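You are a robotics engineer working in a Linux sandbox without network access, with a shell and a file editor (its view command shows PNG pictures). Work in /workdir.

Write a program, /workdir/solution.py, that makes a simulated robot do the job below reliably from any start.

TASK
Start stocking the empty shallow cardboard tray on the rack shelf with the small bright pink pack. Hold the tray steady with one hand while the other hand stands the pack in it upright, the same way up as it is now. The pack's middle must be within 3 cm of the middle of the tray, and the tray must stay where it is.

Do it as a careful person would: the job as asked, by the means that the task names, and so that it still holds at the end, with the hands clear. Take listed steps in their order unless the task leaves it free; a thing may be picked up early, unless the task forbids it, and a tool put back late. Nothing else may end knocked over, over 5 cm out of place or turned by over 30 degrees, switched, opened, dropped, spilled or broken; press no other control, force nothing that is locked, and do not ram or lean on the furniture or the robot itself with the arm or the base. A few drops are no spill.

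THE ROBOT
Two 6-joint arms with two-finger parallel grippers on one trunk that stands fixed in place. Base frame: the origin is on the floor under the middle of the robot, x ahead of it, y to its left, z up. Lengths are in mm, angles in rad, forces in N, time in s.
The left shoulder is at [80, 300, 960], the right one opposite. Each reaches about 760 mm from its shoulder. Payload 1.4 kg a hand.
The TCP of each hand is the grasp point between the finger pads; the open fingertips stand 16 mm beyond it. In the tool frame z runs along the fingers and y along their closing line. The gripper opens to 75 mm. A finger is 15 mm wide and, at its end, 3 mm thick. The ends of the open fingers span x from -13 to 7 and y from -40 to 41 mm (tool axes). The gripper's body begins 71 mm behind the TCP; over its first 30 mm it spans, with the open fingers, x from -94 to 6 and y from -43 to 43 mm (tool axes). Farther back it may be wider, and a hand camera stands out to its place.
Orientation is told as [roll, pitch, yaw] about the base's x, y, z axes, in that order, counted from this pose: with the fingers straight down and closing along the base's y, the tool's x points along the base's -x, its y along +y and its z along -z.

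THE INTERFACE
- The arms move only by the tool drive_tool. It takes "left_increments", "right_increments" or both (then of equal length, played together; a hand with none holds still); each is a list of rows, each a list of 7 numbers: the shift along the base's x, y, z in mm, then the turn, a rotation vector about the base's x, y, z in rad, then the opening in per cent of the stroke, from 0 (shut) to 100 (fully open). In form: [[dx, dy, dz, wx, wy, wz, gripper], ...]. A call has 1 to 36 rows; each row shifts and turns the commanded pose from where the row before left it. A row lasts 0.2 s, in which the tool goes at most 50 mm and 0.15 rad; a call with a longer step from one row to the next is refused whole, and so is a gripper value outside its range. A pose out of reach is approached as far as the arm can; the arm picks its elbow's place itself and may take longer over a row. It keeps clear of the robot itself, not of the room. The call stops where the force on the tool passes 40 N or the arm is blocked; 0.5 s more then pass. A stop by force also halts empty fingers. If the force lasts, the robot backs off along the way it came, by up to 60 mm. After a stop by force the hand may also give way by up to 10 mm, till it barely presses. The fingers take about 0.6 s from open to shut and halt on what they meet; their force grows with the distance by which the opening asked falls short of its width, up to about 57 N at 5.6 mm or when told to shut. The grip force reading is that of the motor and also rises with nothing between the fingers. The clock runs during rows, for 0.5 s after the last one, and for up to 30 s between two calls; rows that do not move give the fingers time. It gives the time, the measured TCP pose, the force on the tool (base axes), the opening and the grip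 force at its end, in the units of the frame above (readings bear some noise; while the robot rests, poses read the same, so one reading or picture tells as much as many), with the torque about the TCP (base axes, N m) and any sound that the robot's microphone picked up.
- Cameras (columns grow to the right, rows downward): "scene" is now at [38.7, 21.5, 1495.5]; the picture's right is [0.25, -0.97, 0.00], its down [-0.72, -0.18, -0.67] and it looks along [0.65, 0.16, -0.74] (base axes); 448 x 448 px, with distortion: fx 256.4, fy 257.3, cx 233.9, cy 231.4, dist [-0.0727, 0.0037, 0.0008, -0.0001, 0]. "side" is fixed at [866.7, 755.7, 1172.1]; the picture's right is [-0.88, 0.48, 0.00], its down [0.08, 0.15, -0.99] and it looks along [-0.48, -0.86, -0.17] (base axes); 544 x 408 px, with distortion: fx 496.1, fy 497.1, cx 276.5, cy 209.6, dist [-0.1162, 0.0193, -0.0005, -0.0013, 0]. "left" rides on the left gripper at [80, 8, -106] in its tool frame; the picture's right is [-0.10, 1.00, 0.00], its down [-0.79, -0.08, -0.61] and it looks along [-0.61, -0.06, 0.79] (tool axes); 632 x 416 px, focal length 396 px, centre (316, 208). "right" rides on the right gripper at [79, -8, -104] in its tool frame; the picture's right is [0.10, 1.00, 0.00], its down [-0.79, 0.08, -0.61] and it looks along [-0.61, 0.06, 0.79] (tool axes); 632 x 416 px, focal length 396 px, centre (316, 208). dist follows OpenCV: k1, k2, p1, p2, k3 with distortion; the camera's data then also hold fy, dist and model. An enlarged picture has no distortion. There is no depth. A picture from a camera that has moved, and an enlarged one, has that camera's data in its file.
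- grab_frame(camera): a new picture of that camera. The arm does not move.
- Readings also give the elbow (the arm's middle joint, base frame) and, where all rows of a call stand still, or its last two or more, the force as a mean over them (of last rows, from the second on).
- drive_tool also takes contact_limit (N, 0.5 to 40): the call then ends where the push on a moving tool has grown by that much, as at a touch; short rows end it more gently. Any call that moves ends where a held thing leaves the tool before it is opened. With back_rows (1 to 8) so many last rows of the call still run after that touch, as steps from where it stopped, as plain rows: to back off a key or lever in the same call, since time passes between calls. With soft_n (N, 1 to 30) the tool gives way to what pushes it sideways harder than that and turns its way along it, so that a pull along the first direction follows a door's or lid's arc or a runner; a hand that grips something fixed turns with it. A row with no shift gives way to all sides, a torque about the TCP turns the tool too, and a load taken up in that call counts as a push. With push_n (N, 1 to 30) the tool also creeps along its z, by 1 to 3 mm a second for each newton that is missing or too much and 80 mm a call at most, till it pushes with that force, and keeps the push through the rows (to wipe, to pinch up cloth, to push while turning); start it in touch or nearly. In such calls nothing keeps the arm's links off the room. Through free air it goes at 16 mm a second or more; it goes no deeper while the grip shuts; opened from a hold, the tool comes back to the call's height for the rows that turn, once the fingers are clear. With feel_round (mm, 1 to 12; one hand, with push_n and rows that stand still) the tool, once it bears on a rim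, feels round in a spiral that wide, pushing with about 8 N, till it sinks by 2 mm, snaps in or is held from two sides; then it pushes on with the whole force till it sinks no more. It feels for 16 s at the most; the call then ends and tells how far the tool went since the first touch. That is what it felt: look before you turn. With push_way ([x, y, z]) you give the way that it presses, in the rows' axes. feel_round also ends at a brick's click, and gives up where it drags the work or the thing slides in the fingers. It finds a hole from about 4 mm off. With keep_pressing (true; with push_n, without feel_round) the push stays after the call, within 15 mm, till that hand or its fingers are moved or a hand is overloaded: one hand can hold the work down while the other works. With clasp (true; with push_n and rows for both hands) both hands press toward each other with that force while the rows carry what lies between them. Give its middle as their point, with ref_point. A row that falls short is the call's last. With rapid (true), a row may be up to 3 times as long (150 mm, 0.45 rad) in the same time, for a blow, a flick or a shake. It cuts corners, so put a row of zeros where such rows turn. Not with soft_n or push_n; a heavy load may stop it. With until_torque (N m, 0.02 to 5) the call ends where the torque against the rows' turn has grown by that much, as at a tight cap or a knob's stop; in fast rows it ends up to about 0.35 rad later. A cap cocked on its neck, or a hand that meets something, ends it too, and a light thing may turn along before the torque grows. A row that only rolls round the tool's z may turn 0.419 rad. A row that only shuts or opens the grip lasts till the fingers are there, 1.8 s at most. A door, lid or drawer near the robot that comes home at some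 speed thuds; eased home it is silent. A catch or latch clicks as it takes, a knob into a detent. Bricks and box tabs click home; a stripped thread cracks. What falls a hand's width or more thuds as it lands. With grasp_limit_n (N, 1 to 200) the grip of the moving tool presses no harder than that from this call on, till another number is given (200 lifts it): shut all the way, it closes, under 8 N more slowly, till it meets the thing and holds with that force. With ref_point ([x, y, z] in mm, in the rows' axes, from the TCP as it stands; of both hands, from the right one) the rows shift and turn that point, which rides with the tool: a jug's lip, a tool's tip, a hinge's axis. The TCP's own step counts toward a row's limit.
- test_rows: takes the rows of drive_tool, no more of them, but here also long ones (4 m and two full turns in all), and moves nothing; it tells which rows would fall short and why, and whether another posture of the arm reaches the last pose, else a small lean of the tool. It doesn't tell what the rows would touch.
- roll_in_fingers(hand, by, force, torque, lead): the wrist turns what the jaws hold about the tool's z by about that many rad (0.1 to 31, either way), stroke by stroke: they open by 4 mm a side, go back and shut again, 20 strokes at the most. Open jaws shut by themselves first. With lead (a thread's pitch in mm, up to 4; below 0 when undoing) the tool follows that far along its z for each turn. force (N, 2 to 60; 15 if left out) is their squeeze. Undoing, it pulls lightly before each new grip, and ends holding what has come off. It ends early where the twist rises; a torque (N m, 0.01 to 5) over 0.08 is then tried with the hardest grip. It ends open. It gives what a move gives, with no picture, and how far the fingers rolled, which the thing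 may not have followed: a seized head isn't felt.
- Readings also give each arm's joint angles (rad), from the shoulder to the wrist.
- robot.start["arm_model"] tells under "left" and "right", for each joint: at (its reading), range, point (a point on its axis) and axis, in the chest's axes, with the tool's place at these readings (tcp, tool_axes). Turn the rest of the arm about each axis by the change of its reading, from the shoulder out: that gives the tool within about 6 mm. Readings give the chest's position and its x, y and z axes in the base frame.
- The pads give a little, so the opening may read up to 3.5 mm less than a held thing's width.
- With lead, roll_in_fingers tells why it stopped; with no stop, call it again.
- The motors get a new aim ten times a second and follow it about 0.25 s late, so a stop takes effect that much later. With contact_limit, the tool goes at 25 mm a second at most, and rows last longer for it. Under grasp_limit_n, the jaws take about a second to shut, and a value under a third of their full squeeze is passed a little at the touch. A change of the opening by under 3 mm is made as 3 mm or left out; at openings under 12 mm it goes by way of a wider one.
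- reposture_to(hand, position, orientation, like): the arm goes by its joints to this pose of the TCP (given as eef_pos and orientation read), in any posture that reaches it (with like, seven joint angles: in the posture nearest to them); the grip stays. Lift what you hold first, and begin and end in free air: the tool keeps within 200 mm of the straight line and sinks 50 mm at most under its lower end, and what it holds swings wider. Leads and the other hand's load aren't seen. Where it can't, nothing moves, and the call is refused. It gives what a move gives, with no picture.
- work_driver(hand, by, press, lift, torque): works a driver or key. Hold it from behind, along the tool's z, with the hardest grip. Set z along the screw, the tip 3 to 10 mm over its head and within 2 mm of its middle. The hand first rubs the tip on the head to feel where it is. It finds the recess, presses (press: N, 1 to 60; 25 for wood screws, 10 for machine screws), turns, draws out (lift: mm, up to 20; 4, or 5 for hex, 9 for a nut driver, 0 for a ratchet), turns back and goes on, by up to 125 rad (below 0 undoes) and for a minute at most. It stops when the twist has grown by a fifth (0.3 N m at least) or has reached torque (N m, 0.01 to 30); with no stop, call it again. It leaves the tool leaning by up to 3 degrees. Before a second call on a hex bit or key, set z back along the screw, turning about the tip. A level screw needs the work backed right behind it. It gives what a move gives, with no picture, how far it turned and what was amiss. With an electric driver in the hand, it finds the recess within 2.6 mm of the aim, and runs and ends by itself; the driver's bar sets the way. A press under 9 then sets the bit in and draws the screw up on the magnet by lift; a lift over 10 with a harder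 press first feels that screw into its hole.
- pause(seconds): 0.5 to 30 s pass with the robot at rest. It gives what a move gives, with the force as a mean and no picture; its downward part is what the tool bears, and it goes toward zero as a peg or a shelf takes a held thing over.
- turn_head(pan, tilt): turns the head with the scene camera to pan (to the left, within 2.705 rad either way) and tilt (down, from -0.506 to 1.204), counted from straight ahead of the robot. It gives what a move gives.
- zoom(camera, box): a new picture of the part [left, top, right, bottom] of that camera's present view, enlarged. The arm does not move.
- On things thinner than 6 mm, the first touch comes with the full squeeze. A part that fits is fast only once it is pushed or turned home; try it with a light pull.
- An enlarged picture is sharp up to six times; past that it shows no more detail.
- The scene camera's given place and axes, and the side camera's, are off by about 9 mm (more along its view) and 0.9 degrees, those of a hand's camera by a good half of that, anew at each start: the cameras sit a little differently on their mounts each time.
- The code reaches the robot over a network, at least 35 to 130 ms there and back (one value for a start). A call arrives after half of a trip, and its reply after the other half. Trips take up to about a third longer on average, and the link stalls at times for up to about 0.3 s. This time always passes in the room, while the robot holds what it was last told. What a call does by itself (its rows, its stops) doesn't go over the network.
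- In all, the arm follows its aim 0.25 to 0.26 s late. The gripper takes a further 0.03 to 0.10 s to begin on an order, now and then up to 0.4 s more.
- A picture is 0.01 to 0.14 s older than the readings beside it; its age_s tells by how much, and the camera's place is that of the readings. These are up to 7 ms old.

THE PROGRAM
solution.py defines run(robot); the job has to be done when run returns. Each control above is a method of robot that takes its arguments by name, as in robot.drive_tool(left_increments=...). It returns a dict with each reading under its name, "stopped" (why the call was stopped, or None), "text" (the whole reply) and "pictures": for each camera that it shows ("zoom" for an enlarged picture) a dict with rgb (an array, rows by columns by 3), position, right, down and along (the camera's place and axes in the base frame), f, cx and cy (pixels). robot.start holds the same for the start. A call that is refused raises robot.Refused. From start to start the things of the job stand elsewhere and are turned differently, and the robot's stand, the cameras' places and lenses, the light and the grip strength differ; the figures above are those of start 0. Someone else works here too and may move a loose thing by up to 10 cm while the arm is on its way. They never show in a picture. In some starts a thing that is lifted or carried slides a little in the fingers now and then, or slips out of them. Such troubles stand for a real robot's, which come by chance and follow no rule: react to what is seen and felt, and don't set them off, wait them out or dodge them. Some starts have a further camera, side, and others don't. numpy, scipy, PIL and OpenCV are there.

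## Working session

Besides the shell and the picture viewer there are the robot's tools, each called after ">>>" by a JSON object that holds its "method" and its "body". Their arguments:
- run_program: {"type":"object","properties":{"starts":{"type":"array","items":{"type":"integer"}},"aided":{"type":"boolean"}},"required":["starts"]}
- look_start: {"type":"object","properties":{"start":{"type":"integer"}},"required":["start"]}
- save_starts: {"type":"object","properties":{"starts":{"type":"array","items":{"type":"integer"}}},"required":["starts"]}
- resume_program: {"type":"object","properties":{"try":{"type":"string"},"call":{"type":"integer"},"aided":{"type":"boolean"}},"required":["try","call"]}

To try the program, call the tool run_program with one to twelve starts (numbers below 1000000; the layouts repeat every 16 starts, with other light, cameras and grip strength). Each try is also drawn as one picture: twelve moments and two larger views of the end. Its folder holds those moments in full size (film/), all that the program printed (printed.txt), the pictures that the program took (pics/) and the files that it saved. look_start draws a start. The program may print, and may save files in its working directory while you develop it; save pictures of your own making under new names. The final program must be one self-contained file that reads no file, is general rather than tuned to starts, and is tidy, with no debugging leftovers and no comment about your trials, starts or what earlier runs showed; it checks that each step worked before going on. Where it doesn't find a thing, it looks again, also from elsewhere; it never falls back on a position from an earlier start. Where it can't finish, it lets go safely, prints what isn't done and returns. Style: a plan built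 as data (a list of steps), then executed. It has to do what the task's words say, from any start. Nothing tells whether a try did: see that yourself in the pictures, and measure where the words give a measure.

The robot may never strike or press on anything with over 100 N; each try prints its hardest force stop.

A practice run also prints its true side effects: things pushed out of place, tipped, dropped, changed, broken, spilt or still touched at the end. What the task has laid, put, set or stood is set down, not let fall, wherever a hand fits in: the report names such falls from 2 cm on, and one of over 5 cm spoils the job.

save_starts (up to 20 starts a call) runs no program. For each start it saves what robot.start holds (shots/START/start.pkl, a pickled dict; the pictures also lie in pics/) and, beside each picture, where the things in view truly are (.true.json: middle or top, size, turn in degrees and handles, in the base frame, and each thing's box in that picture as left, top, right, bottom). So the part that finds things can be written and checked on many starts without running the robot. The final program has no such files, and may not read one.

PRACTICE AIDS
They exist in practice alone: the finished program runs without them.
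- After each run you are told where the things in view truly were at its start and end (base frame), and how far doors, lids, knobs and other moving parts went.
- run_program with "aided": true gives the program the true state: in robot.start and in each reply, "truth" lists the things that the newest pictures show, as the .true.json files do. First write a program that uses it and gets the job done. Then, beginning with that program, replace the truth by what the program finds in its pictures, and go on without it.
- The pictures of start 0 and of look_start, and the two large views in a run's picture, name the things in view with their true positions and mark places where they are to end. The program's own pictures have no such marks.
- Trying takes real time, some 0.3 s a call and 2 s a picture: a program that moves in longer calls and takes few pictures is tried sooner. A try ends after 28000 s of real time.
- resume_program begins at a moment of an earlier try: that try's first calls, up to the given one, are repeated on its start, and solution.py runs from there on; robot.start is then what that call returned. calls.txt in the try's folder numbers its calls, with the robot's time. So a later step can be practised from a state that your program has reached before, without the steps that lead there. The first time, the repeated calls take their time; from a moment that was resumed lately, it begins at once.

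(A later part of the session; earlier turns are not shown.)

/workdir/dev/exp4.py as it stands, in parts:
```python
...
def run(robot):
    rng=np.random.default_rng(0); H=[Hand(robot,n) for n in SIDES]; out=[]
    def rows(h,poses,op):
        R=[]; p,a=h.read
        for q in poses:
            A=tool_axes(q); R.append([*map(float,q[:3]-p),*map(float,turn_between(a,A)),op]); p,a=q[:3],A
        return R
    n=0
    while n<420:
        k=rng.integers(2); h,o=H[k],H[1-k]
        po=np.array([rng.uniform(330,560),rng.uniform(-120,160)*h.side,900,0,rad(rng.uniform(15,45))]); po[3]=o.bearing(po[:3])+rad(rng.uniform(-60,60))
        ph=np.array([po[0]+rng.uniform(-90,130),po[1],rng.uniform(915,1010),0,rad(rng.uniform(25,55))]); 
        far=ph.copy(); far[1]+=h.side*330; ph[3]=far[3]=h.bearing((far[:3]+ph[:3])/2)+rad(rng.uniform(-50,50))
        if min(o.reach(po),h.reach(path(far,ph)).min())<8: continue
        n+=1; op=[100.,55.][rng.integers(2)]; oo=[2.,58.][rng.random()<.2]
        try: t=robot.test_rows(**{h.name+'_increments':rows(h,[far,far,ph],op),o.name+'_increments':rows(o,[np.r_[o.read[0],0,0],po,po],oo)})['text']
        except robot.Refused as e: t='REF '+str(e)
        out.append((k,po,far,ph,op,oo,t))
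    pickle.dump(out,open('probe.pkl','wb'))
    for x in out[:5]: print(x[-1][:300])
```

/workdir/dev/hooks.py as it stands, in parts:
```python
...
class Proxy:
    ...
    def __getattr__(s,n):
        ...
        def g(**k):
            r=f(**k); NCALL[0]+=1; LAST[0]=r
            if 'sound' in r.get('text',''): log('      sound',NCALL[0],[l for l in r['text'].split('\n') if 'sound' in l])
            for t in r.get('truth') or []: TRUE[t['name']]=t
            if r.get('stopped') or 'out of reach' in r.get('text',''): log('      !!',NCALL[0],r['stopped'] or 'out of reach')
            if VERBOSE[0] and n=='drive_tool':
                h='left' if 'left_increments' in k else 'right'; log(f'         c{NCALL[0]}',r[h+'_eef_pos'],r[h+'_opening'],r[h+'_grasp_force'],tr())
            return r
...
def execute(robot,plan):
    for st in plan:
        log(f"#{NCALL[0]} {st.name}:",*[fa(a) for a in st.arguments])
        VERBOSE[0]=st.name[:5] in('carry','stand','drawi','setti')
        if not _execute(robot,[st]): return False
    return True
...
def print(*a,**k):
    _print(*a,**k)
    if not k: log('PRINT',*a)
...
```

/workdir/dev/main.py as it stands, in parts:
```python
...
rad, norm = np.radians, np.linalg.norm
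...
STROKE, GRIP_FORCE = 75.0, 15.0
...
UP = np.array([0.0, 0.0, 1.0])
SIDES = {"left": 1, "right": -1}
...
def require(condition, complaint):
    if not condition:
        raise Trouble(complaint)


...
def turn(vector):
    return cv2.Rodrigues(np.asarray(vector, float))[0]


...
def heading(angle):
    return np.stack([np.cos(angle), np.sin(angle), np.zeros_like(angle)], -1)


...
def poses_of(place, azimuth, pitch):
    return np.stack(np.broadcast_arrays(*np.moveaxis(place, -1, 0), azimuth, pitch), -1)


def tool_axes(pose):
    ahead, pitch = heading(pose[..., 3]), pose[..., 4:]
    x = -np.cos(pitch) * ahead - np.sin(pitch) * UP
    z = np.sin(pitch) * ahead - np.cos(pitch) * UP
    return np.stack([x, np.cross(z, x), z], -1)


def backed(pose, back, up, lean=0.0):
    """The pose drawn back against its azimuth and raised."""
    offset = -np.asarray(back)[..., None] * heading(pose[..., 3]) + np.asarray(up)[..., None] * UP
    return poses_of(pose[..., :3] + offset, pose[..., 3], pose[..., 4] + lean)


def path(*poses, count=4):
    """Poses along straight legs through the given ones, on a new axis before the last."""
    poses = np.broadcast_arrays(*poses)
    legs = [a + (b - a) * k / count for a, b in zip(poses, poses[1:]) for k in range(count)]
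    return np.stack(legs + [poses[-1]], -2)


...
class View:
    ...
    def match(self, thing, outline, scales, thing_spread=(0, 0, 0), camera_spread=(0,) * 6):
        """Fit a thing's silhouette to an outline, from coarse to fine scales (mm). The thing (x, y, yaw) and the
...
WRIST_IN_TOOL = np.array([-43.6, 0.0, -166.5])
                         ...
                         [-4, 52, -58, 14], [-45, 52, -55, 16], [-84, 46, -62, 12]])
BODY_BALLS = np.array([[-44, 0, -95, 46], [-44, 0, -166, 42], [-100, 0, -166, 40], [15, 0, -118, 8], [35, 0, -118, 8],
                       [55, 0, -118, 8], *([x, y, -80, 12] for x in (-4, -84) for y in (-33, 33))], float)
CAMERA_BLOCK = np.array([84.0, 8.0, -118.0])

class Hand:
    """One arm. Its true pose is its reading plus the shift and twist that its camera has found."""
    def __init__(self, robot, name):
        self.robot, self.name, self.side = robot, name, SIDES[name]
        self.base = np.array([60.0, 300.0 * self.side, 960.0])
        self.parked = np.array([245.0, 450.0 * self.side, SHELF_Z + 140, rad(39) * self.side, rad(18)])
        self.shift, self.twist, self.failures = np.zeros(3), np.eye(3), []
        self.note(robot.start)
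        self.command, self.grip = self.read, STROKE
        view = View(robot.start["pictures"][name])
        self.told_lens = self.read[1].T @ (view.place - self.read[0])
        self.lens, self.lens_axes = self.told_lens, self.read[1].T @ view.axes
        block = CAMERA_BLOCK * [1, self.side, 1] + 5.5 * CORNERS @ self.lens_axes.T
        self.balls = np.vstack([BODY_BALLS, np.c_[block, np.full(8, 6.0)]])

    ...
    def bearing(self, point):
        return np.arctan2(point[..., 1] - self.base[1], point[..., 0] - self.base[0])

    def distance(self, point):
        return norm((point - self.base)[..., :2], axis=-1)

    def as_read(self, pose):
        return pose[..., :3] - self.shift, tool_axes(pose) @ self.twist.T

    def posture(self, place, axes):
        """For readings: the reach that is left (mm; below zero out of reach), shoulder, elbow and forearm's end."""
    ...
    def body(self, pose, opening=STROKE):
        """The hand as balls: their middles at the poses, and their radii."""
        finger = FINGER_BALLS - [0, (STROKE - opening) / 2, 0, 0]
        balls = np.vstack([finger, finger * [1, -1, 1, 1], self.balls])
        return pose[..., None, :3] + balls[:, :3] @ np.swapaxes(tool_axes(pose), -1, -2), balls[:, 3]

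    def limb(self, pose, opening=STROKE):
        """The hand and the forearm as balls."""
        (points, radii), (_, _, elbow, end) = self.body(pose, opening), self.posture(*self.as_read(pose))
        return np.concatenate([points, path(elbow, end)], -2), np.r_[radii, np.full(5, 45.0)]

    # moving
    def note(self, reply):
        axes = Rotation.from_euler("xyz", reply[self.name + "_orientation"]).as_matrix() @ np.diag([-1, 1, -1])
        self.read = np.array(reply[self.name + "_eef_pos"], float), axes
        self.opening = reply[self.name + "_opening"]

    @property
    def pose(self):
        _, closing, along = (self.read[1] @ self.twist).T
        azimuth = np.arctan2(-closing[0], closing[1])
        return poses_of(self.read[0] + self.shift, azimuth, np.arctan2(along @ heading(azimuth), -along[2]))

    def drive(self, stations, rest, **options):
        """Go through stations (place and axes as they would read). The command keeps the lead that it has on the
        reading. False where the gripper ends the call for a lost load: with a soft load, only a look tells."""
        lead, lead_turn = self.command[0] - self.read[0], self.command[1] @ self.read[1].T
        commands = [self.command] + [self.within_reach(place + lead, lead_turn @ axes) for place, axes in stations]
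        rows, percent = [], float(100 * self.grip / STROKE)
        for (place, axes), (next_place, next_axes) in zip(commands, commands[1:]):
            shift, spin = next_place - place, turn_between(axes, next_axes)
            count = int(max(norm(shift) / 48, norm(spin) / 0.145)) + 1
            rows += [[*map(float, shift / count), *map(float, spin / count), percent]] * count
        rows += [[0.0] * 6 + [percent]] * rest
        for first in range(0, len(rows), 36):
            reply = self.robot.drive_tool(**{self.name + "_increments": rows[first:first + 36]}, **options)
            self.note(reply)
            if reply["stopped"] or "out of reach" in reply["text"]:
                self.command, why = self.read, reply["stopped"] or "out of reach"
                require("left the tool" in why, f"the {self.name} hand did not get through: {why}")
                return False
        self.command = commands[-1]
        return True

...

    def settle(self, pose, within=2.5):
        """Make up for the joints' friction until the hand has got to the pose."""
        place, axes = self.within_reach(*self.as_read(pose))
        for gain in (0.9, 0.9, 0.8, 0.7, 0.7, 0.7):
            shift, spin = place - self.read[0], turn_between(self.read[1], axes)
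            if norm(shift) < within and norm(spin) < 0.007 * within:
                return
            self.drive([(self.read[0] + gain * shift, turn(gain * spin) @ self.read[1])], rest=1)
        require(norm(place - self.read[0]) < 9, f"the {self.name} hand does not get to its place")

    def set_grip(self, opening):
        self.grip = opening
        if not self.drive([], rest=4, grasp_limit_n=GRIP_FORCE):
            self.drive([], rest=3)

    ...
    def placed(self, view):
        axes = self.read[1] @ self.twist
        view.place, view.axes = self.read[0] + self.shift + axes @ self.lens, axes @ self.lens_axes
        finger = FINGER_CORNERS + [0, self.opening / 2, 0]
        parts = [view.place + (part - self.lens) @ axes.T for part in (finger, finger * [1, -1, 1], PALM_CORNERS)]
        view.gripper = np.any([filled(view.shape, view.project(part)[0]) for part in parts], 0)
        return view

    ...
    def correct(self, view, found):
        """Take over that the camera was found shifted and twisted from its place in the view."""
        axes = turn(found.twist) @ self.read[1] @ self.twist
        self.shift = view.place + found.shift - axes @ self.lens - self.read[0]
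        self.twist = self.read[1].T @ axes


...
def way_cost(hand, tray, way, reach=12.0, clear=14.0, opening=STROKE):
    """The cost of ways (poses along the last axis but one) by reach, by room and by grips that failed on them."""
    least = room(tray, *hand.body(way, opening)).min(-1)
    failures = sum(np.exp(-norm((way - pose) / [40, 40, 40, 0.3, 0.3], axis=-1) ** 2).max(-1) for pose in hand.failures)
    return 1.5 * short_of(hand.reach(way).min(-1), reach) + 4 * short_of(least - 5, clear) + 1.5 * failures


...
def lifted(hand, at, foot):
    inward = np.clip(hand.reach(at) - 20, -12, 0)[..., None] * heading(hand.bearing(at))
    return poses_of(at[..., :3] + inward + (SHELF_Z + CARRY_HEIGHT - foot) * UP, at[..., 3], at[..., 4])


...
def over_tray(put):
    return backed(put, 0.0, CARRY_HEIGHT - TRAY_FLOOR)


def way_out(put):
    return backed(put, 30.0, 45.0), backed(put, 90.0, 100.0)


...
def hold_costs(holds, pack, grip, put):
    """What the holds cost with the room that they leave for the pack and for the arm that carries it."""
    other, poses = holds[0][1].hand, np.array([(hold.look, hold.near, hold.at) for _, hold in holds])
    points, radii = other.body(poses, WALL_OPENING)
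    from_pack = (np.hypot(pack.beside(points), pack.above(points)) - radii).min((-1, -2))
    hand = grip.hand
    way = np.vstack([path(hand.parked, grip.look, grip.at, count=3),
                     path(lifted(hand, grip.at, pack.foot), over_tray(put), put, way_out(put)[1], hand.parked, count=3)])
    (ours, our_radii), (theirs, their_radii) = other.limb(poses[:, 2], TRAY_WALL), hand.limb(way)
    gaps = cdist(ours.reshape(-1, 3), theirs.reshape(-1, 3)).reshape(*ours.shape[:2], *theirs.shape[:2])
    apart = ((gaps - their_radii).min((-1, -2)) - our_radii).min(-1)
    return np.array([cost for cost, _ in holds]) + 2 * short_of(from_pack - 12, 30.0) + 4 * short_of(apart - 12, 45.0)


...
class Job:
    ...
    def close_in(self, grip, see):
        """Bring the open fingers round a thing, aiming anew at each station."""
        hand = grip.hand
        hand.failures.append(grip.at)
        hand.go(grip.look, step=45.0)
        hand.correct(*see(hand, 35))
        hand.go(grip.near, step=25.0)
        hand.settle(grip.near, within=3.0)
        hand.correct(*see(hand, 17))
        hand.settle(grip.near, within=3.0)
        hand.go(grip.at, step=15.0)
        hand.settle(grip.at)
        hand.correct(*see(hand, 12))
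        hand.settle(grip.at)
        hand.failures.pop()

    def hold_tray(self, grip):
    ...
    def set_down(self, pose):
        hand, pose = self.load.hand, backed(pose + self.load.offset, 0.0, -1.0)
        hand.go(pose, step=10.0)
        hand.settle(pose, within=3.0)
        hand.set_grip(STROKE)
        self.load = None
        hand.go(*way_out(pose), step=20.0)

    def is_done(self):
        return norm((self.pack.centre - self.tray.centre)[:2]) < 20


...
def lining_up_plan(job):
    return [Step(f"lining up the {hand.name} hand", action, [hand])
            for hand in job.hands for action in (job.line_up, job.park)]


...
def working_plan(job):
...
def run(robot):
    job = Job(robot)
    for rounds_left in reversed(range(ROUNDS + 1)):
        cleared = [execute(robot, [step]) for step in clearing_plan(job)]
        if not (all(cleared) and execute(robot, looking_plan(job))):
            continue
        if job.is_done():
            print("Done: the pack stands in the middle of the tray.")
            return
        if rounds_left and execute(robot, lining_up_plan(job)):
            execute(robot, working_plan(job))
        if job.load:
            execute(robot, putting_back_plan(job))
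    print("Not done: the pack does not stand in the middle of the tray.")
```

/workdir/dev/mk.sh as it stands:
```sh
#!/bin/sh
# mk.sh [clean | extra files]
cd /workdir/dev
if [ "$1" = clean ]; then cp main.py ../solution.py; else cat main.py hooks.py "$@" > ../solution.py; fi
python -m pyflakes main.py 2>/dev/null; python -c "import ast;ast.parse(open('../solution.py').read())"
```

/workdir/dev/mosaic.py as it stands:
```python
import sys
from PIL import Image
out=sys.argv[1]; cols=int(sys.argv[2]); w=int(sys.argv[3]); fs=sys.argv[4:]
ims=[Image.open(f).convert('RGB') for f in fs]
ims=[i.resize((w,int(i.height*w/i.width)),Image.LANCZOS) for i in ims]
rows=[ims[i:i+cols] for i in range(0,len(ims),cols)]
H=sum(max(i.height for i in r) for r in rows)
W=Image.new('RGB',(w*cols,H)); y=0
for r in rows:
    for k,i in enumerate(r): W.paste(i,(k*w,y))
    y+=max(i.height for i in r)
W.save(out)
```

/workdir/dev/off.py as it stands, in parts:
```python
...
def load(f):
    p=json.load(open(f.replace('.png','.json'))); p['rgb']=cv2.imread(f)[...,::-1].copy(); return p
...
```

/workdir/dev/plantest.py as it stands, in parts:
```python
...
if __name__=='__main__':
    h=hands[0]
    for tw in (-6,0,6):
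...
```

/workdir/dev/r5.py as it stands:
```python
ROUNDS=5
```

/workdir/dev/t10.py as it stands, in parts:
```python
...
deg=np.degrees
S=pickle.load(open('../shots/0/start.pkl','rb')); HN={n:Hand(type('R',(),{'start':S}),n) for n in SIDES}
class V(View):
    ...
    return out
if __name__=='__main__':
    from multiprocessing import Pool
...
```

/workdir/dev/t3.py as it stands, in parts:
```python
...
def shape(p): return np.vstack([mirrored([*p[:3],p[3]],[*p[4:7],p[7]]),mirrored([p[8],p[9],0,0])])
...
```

>>> {"method": "run_program", "body": {"starts": [20], "aided": true}}

```text
start 20: the program ran to its end; ended at 37 s after 420 calls; force stops 0; side effects: none; picture: runs/025_start20/film.png
truly, at the start (base frame, mm): cardboard tray middle [441.0, 58.0, 887.0], turned -174.0 degrees; liner pack middle [669.0, 38.0, 902.0], turned -82.0 degrees; delivery tray top [441.0, 58.0, 876.0], turned -174.0 degrees
truly, at the end (base frame, mm): cardboard tray middle [441.0, 58.0, 887.0], turned -174.0 degrees; liner pack middle [669.0, 38.0, 902.0], turned -82.0 degrees; delivery tray top [441.0, 58.0, 876.0], turned -174.0 degrees
right hand would fall short: row 3 (row 3: the arm would meet the other arm; short by 115.0 mm and 0.0 rad; another posture of the arm reaches the last pose)
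left hand would fall short: row 3 (row 3: the arm would meet the other arm; short by 71.0 mm and 0.0 rad; another posture of the arm reaches the last pose)
left hand would fall short: row 3 (row 3: the arm would meet the other arm; short by 93.0 mm and 0.0 rad; another posture of the arm reaches the last pose)
right hand would fall short: row 3 (row 3: the arm would meet the other arm; short by 34.0 mm and 0.0 rad; another posture of the arm reaches the last pose)
right hand would fall short: row 3 (row 3: the arm would meet the other arm; short by 137.0 mm and 0.0 rad; another posture of the arm reaches the last pose)
```

```bash
cd /workdir/dev; cp ../runs/025_start20/probe.pkl .; cat > t11.py <<'E'
import pickle,re,collections
from main import *
deg=np.degrees
S=pickle.load(open('../shots/0/start.pkl','rb')); H=[Hand(type('R',(),{'start':S}),n) for n in SIDES]
D=[];c=collections.Counter()
for k,po,far,ph,op,oo,t in pickle.load(open('probe.pkl','rb')):
    h,o=H[k],H[1-k]
    m=re.match(h.name+r' hand would fall short: row 3 \(row 3: the arm would meet the other arm; short by ([\d.]+) mm',t)
    c[re.sub(r'[\d.]+ (mm|rad)','N',t)[:150] if not m else 'ok']+=1
    if m and t.count('would fall')==1:
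        p=ph.copy(); p[1]+=h.side*float(m[1]); D.append((k,po,p,op*.75,oo*.75))
if __name__=='__main__':
  for x in c.most_common(8): print(x)
  G=[]
  for k,po,p,op,oo in D:
    (a,ra),(b,rb)=H[k].limb(p,op),H[1-k].limb(po,oo); g=cdist(a,b)-ra[:,None]-rb; i,j=np.unravel_index(g.argmin(),g.shape); G.append((g.min(),op,oo,i,j))
  G=np.array(G); print(len(G),np.percentile(G[:,0],[0,5,25,50,75,95,100]).round())
  for op in (75,41.25): print(op,np.percentile(G[G[:,1]==op,0],[0,5,25,50,75,95,100]).round())
E
python t11.py; python mosaic.py m.png 2 750 ../runs/022_start24/film.png ../runs/021_start24/film/09*
```

```text
('ok', 381)
('every row is in reach', 35)
("left hand would fall short: row 3 (row 3: the arm would meet the robot's body; short by N and N; another posture of the arm reaches the last pose)", 2)
("right hand would fall short: row 3 (row 3: the arm would meet the robot's body; short by N and N; another posture of the arm reaches the last pose)", 1)
("right hand would fall short: row 1, 2, 3 (row 1: the arm would meet the robot's body; short by N and N; another posture of the arm reaches the last po", 1)
381 [-42. -28. -12.  -1.  15.  40.  69.]
75 [-42. -32. -15.  -3.   9.  31.  56.]
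41.25 [-40. -24.  -8.   2.  20.  43.  69.]
```

View /workdir/runs/022_start24/film.png

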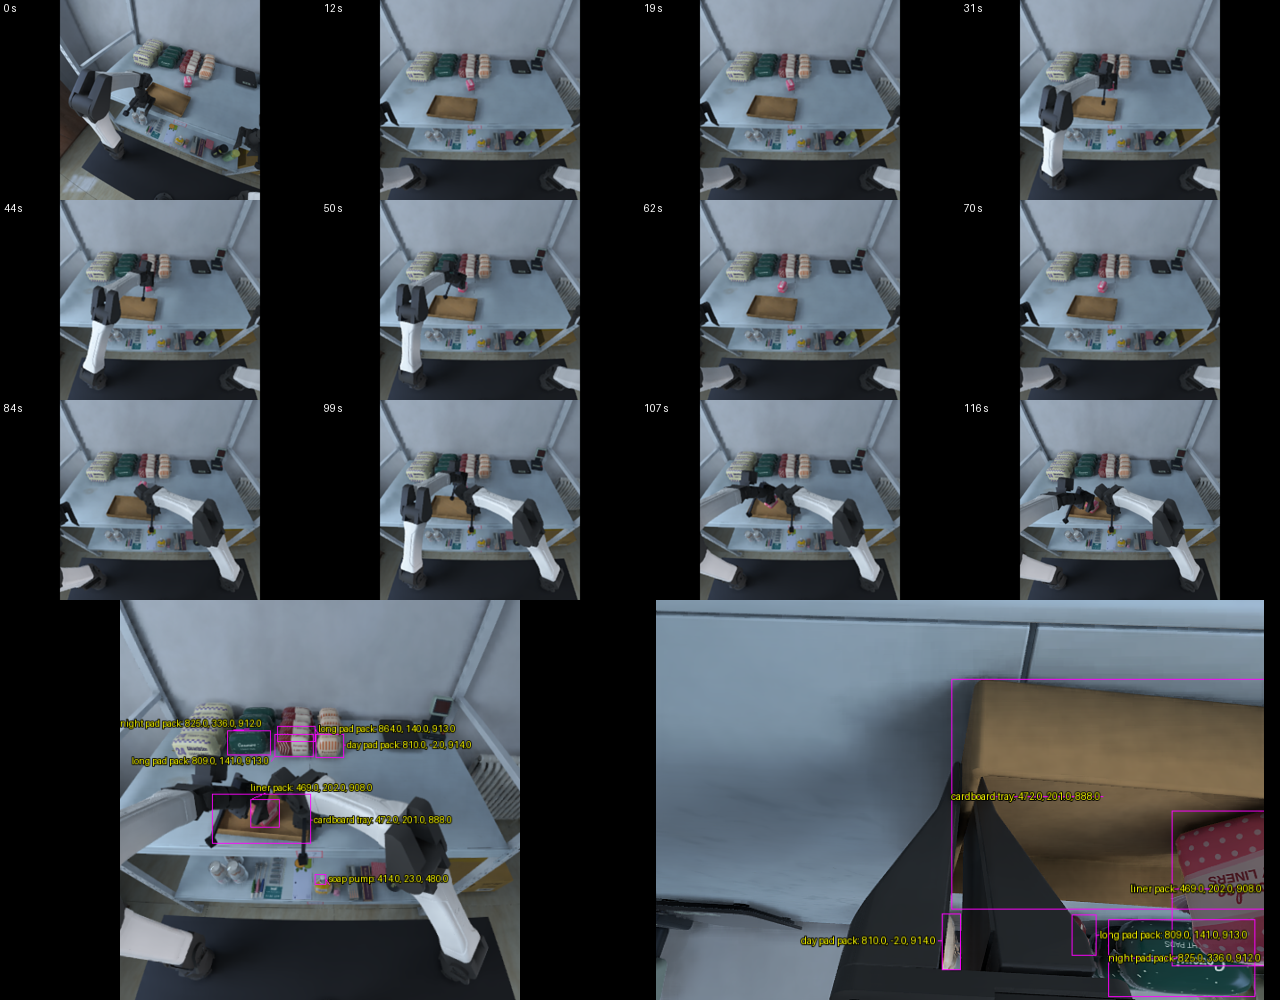

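```bash
cd /workdir/dev; cat > t12.py <<'E'
import os; os.environ['OMP_NUM_THREADS']=os.environ['OPENBLAS_NUM_THREADS']='1'
from t11 import *
import sys
def fr(h,p):
    R=tool_axes(p); _,sh,el,end=h.posture(p[:3],R); W=p[:3]+R@WRIST_IN_TOOL
    lat=np.cross(UP,heading(h.bearing(W))); l=(W-end)/norm(W-end)
    return p[:3],R,el,end,np.column_stack([np.cross(l,lat),lat,l]),W
A=[np.array(x) for x in zip(*[fr(H[k],p) for k,po,p,op,oo in D])]; B=[np.array(x) for x in zip(*[fr(H[1-k],po) for k,po,p,op,oo in D])]
OA=np.array([d[3] for d in D]); OB=np.array([d[4] for d in D]); SA=np.array([H[d[0]].side for d in D])
def balls(F,O,S,x):
    t=x['t']; f=x['f']; l=x['l']
    P=[F[0][:,None]+np.einsum('nij,kj->nki',F[1],t[:,:3]*[1,s,1]) for s in(1,-1)]; r=[t[:,3]]*2
    for s in(1,-1):
        q=np.broadcast_to(f[:,:3],(len(O),len(f),3)).copy(); q[...,1]=s*(q[...,1]+O[:,None]/2); P.append(F[0][:,None]+np.einsum('nij,nkj->nki',F[1],q)); r.append(f[:,3])
    P.append(F[5][:,None]+np.einsum('nij,kj->nki',F[4],l[:,:3]*[1,0,1])); r.append(l[:,3])
    P.append(path(F[2],F[3],count=6)); r.append(np.full(7,x['a'][0]))
    return np.concatenate(P,1),np.concatenate(r)
X0=dict(t=np.array([[-44,10,-95,40],[-44,0,-150,35],[84,0,-118,15],[40,0,-118,10],[-80,30,-80,20],[-4,30,-80,20.]]),f=np.array([[0,5,0,10],[-10,12,-45,18],[-60,12,-55,18.]]),l=np.array([[0,0,0,35],[55,0,0,35],[0,0,-74,40.]]),a=np.array([40.]))
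def un(v):
    o={};i=0
    for k,a in X0.items(): o[k]=v[i:i+a.size].reshape(a.shape); i+=a.size
    return o
v0=np.concatenate([a.ravel() for a in X0.values()])
def gaps(v,soft):
    x=un(v); (a,r),(b,_)=balls(A,OA,SA,x),balls(B,OB,-SA,x); g=(norm(a[:,:,None]-b[:,None],axis=-1)-r[:,None]-r).reshape(len(a),-1); m=g.min(1)
    return m-soft*np.log(np.exp(-(g-m[:,None])/soft).sum(1)) if soft else m
def go(seed):
    v=v0+np.random.default_rng(seed).normal(0,8*(seed>0),len(v0))
    for soft in (5,2,.5): v=least_squares(lambda v:np.r_[gaps(v,soft),(v-v0)/8],v,loss='soft_l1',f_scale=4,max_nfev=18).x
    return v
if __name__=='__main__':
    from multiprocessing import Pool
    for v in Pool(2).map(go,range(2)):
        print(np.percentile(gaps(v,0),[0,1,5,25,50,75,95,99,100]).round()); print({k:a.round().tolist() for k,a in un(v).items()})
E
time python t12.py
```

```text
[-18.  -9.  -5.  -2.   0.   2.   6.  10.  12.]
{'t': [[-40.0, 15.0, -89.0, 1.0], [-47.0, -4.0, -155.0, 30.0], [79.0, -9.0, -147.0, -4.0], [50.0, -32.0, -98.0, -3.0], [-79.0, 49.0, -63.0, 20.0], [-27.0, 36.0, -100.0, 1.0]], 'f': [[-10.0, 16.0, 16.0, -2.0], [7.0, 18.0, -40.0, -8.0], [-44.0, 28.0, -67.0, 1.0]], 'l': [[1.0, 0.0, -43.0, 43.0], [71.0, -0.0, -0.0, 34.0], [6.0, -0.0, -78.0, 52.0]], 'a': [28.0]}
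[-11.  -9.  -5.  -2.  -0.   2.   5.  10.  16.]
{'t': [[-33.0, 34.0, -95.0, 6.0], [-47.0, 10.0, -151.0, 24.0], [70.0, 11.0, -112.0, 0.0], [55.0, 15.0, -119.0, -6.0], [-98.0, 14.0, -113.0, -0.0], [-79.0, 54.0, -63.0, 16.0]], 'f': [[-39.0, -7.0, 8.0, -0.0], [-6.0, 18.0, -22.0, -2.0], [-84.0, 17.0, -54.0, 12.0]], 'l': [[-1.0, 0.0, -20.0, 35.0], [71.0, -0.0, 0.0, 34.0], [4.0, 0.0, -62.0, 50.0]], 'a': [29.0]}
real	0m34.743s
user	0m55.490s
sys	0m6.365s
```

```bash
cd /workdir/dev; cat > t13.py <<'E'
import re,glob,sys,pickle
from main import *
deg=np.degrees
S=pickle.load(open('../shots/0/start.pkl','rb')); H={n:Hand(type('R',(),{'start':S}),n) for n in SIDES}
def frames(h,p):
    R=tool_axes(p); W=p[:3]+R@WRIST_IN_TOOL; b=h.bearing(W); lat=np.cross(UP,heading(b)); x=np.cross(lat,R[:,2]); x/=norm(x)
    return dict(tool=R,world=np.eye(3),bearing=turn(b*UP),preroll=np.column_stack([x,np.cross(R[:,2],x),R[:,2]]))
E={}
for d in sorted(sum([glob.glob(f'../runs/{a}_*') for a in sys.argv[1:]],[])):
    L=open(d+'/log.txt').read().split('\n'); last={}; pend=None
    for l in L:
        m=re.search(r'survey tray \[(-?\d+),(-?\d+)',l)
        if m: c=np.array([float(m[1]),float(m[2]),887])
        if l.startswith('#'): step=l; n=0
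        m=re.search(r'-> (\w+) \[(.*)\] \[(.*)\]',l)
        if m:
            h=H[m[1]]; tw=rad(np.array(m[3].split(),float)); n+=1
            if 'lining' in step:
                b=h.bearing(c); p=poses_of(h.base*[1,1,0]+max(h.distance(c)-150,250)*heading(b)+1015*UP,b,rad(25)); last[m[1]]=(p,tw)
            elif 'holding' in step and n==1:
                a=[float(x) for x in re.search(r'at\((-?\d+),(-?\d+),h(\d+) az(-?\d+) p(\d+)',step).groups()]
                at=np.array([a[0],a[1],a[2]+872,rad(a[3]),rad(a[4])]); p=backed(at,60.,85.,-max(at[4]-rad(28),0))
                p0,t0=last[m[1]]; F0,F1=frames(h,p0),frames(h,p); o=f'{d[-7:]} swing{deg(p[3]-p0[3]):.0f} |t|{deg(norm(t0)):.1f}'
                for k in F0:
                    e=deg(norm(F1[k]@F0[k].T@F0['tool']@t0-F1['tool']@tw)); E.setdefault(k,[]).append(e); o+=f' {k} {e:.1f}'
                print(o)
print({k:round(float(np.sqrt(np.mean(np.square(v)))),2) for k,v in E.items()})
E
python t13.py 021
```

```text
start18 swing27 |t|1.4 tool 0.9 world 0.4 bearing 0.3 preroll 0.4
start20 swing53 |t|1.6 tool 1.5 world 1.1 bearing 1.1 preroll 1.0
start24 swing-56 |t|8.4 tool 6.0 world 1.4 bearing 1.3 preroll 3.7
start27 swing20 |t|5.1 tool 1.0 world 0.6 bearing 0.6 preroll 0.5
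start28 swing44 |t|3.4 tool 2.5 world 0.1 bearing 0.4 preroll 1.1
start47 swing-32 |t|4.5 tool 0.3 world 1.6 bearing 1.1 preroll 0.5
{'tool': 2.78, 'world': 1.01, 'bearing': 0.9, 'preroll': 1.67}
```

```bash
cd /workdir/dev; cat > ed.py <<'E'
class Ed:
    def __init__(s,f='main.py'): s.f=f; s.s=open(f).read()
    def __call__(s,a,b,n=1):
        assert s.s.count(a)==n,(a,s.s.count(a)); s.s=s.s.replace(a,b); open(s.f,'w').write(s.s)
    def span(s,a,b,new):
        i=s.s.index(a); j=s.s.index(b,i) if b else len(s.s); s.s=s.s[:i]+new+s.s[j:]; open(s.f,'w').write(s.s)
E
python - <<'E'
from ed import Ed
rep=Ed()
rep("tool_axes(pose) @ self.twist.T","self.twist.T @ tool_axes(pose)")
rep("(self.read[1] @ self.twist).T","(self.twist @ self.read[1]).T")
rep("axes = self.read[1] @ self.twist\n","axes = self.twist @ self.read[1]\n")
rep('''        axes = turn(found.twist) @ self.read[1] @ self.twist
        self.shift = view.place + found.shift - axes @ self.lens - self.read[0]
        self.twist = self.read[1].T @ axes
''','''        self.twist = turn(found.twist) @ self.twist
        self.shift = view.place + found.shift - self.twist @ self.read[1] @ self.lens - self.read[0]
''')
rep.span("BODY_BALLS =","CAMERA_BLOCK",'''BODY_BALLS = np.array([[-44, 0, -95, 40], [-44, 0, -155, 36], [-79, 52, -63, 19], [-79, -52, -63, 19],
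                       [-4, 33, -80, 12], [-4, -33, -80, 12], *([x, 0, -118, 8] for x in (15, 35, 55))], float)
''')
rep.span('''    def limb(self''',"    # moving",'''    def limb(self, pose, opening=STROKE):
        """The hand, the forearm and the wrist's outer motor as balls."""
        (points, radii), (_, _, elbow, end) = self.body(pose, opening), self.posture(pose[..., :3], tool_axes(pose))
        wrist = pose[..., :3] + tool_axes(pose) @ WRIST_IN_TOOL
        motor = wrist + np.cross(wrist - end, np.cross(UP, heading(self.bearing(wrist))))
        points = np.concatenate([points, path(elbow, end), motor[..., None, :]], -2)
        return points, np.r_[radii, 40, 34, 34, 36, 52, 34]

''')
rep('''    gaps = cdist(ours.reshape(-1, 3), theirs.reshape(-1, 3)).reshape(*ours.shape[:2], *theirs.shape[:2])
    apart = ((gaps - their_radii).min((-1, -2)) - our_radii).min(-1)
''','''    theirs = np.concatenate([theirs, theirs + other.shift - hand.shift])  # as they are, and as the robot reads them
    gaps = cdist(ours.reshape(-1, 3), theirs.reshape(-1, 3)).reshape(*ours.shape[:2], *theirs.shape[:2])
    apart = ((gaps - their_radii).min((-1, -2)) - our_radii).min(-1)
''')
rep("path(lifted(hand, grip.at, pack.foot), over_tray(put), put, way_out(put)[1], hand.parked, count=3)])","path(lifted(hand, grip.at, pack.foot), over_tray(put), put, *way_out(put), hand.parked, count=3)])")
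E
python t11.py | tail -3; sed -i 's/    h=hands\[0\]/    h=hands[0]/' plantest.py; time python plantest.py
```

```text
381 [-45. -26. -13.  -6.  -1.   4.  10.]
75 [-38. -29. -15.  -7.  -1.   5.  10.]
41.25 [-45. -21. -12.  -5.  -1.   4.  10.]
47.0 62.0 76.0 
 0 GRIP4.2 r(712,-93,h40 a8 p56) m7 r7 c24 put a51 c27 HOLD(598,178,h29 a-18 p28) [1s]
 1 PINCH2.2 r(649,-12,h40 a5 p52) m26 r10 c20 by[-45. -21.] s40 GRIP1.0 r(624,-38,h40 a19 p56) m0 r68 c24 put a36 c27 HOLD(497,324,h29 a7 p23) [8s]
 2 PINCH5.2 r(575,155,h40 a51 p58) m46 r10 c18 by[-30. -69.] s30 GRIP1.9 r(563,102,h40 a35 p50) m0 r25 c25 put a55 c15 HOLD(458,376,h29 a-10 p23) [6s]
 3 GRIP4.9 l(620,-44,h40 a-29 p56) m7 r35 c18 put a-57 c21 HOLD(333,-79,h29 a73 p33) [1s]
 4 PINCH5.4 r(658,12,h40 a54 p58) m-44 r7 c19 by[-19. -98.] s-60 GRIP1.4 r(648,-62,h40 a38 p52) m0 r36 c26 put a63 c26 HOLD(552,149,h29 a6 p23) [8s]
 5 PINCH7.6 r(688,-52,h40 a37 p56) m46 r12 c16 by[-24. -71.] s20 GRIP3.8 r(690,-111,h40 a11 p56) m0 r33 c24 put a67 c27 HOLD(474,106,h29 a-24 p28) [6s]
 6 PINCH1.8 r(642,-105,h40 a50 p46) m-32 r15 c19 by[ -8. -24.] s-50 GRIP0.7 r(642,-104,h40 a32 p46) m0 r33 c24 put a39 c25 HOLD(504,88,h29 a-0 p18) [7s]
 7 GRIP2.5 l(590,15,h40 a-5 p44) m-7 r29 c22 put a-37 c25 HOLD(445,-142,h29 a3 p23) [1s]
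 8 PINCH4.8 l(647,100,h40 a-3 p42) m-25 r10 c25 by[-19.  46.] s-30 GRIP4.0 l(648,152,h40 a-8 p44) m0 r36 c25 put a-13 c25 HOLD(382,90,h28 a84 p48) [12s]
 9 PINCH3.7 l(661,79,h40 a-62 p58) m41 r11 c19 by[-68.  73.] s40 GRIP0.5 l(598,127,h40 a-63 p46) m0 r39 c25 put a-46 c24 HOLD(448,-127,h29 a2 p23) [17s]
10 PINCH2.8 r(666,-55,h40 a6 p50) m41 r10 c26 by[-47. -18.] s30 GRIP1.1 r(644,-77,h40 a-5 p52) m0 r34 c26 put a49 c26 HOLD(427,159,h29 a16 p23) [13s]
11 GRIP5.7 r(487,-141,h40 a-43 p42) m14 r88 c25 put a58 c25 HOLD(618,136,h29 a-6 p33) [1s]
12 PINCH3.8 r(731,-107,h45 a17 p60) m-29 r8 c19 by[-72. -21.] s-10 GRIP1.1 r(680,-116,h40 a36 p54) m0 r28 c27 put a48 c23 HOLD(454,176,h29 a12 p23) [6s]
13 GRIP0.5 r(661,-133,h40 a1 p48) m0 r31 c26 put a40 c25 HOLD(528,236,h29 a-1 p23) [1s]
14 GRIP3.3 l(592,-124,h40 a-22 p56) m7 r6 c16 put a-32 c23 HOLD(430,-323,h29 a2 p23) [1s]
15 GRIP1.6 l(620,1,h40 a-22 p50) m0 r33 c23 put a-38 c19 HOLD(446,-152,h29 a5 p23) [1s]
real	0m46.199s
user	1m18.354s
sys	0m9.199s
```

```bash
cd /workdir/dev; python - <<'E'
from ed import Ed
rep=Ed()
rep('''        hand.failures.append(grip.at)
''','')
rep('''        hand.failures.pop()
''','')
rep("by reach, by room and by grips that failed on them.","by reach, by room and by mishaps on them.")
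rep("failures","mishaps",4)
rep('''require("left the tool" in why, f"the''','''require("left the tool" in why or not stations, f"the''')
rep('''    def settle(self, pose, within=2.5):''','''    def settle(self, pose, within=2.5, tries=6):''')
rep('''for gain in (0.9, 0.9, 0.8, 0.7, 0.7, 0.7):''','''for gain in np.linspace(0.9, 0.7, tries):''')
rep('''        hand.settle(pose, within=3.0)
        hand.set_grip(STROKE)''','''        hand.settle(pose, within=3.0, tries=2)
        hand.set_grip(STROKE)''')
rep('''        if rounds_left and execute(robot, lining_up_plan(job)):
            execute(robot, working_plan(job))
''','''        if rounds_left and execute(robot, lining_up_plan(job)) and not execute(robot, working_plan(job)):
            job.note_mishap()
''')
rep('''    def is_done(self):''','''    def note_mishap(self):
        """Later plans rather keep away from where the hands are now."""
        for hand in self.hands:
            hand.mishaps.append(hand.pose)

    def is_done(self):''')
h=Ed('hooks.py')
h('''r['stopped'] or 'out of reach')''','''r['stopped'] or [l for l in r['text'].split('\\n') if 'out of reach' in l])''')
E
./mk.sh r5.py
```

```text
(no output)
```

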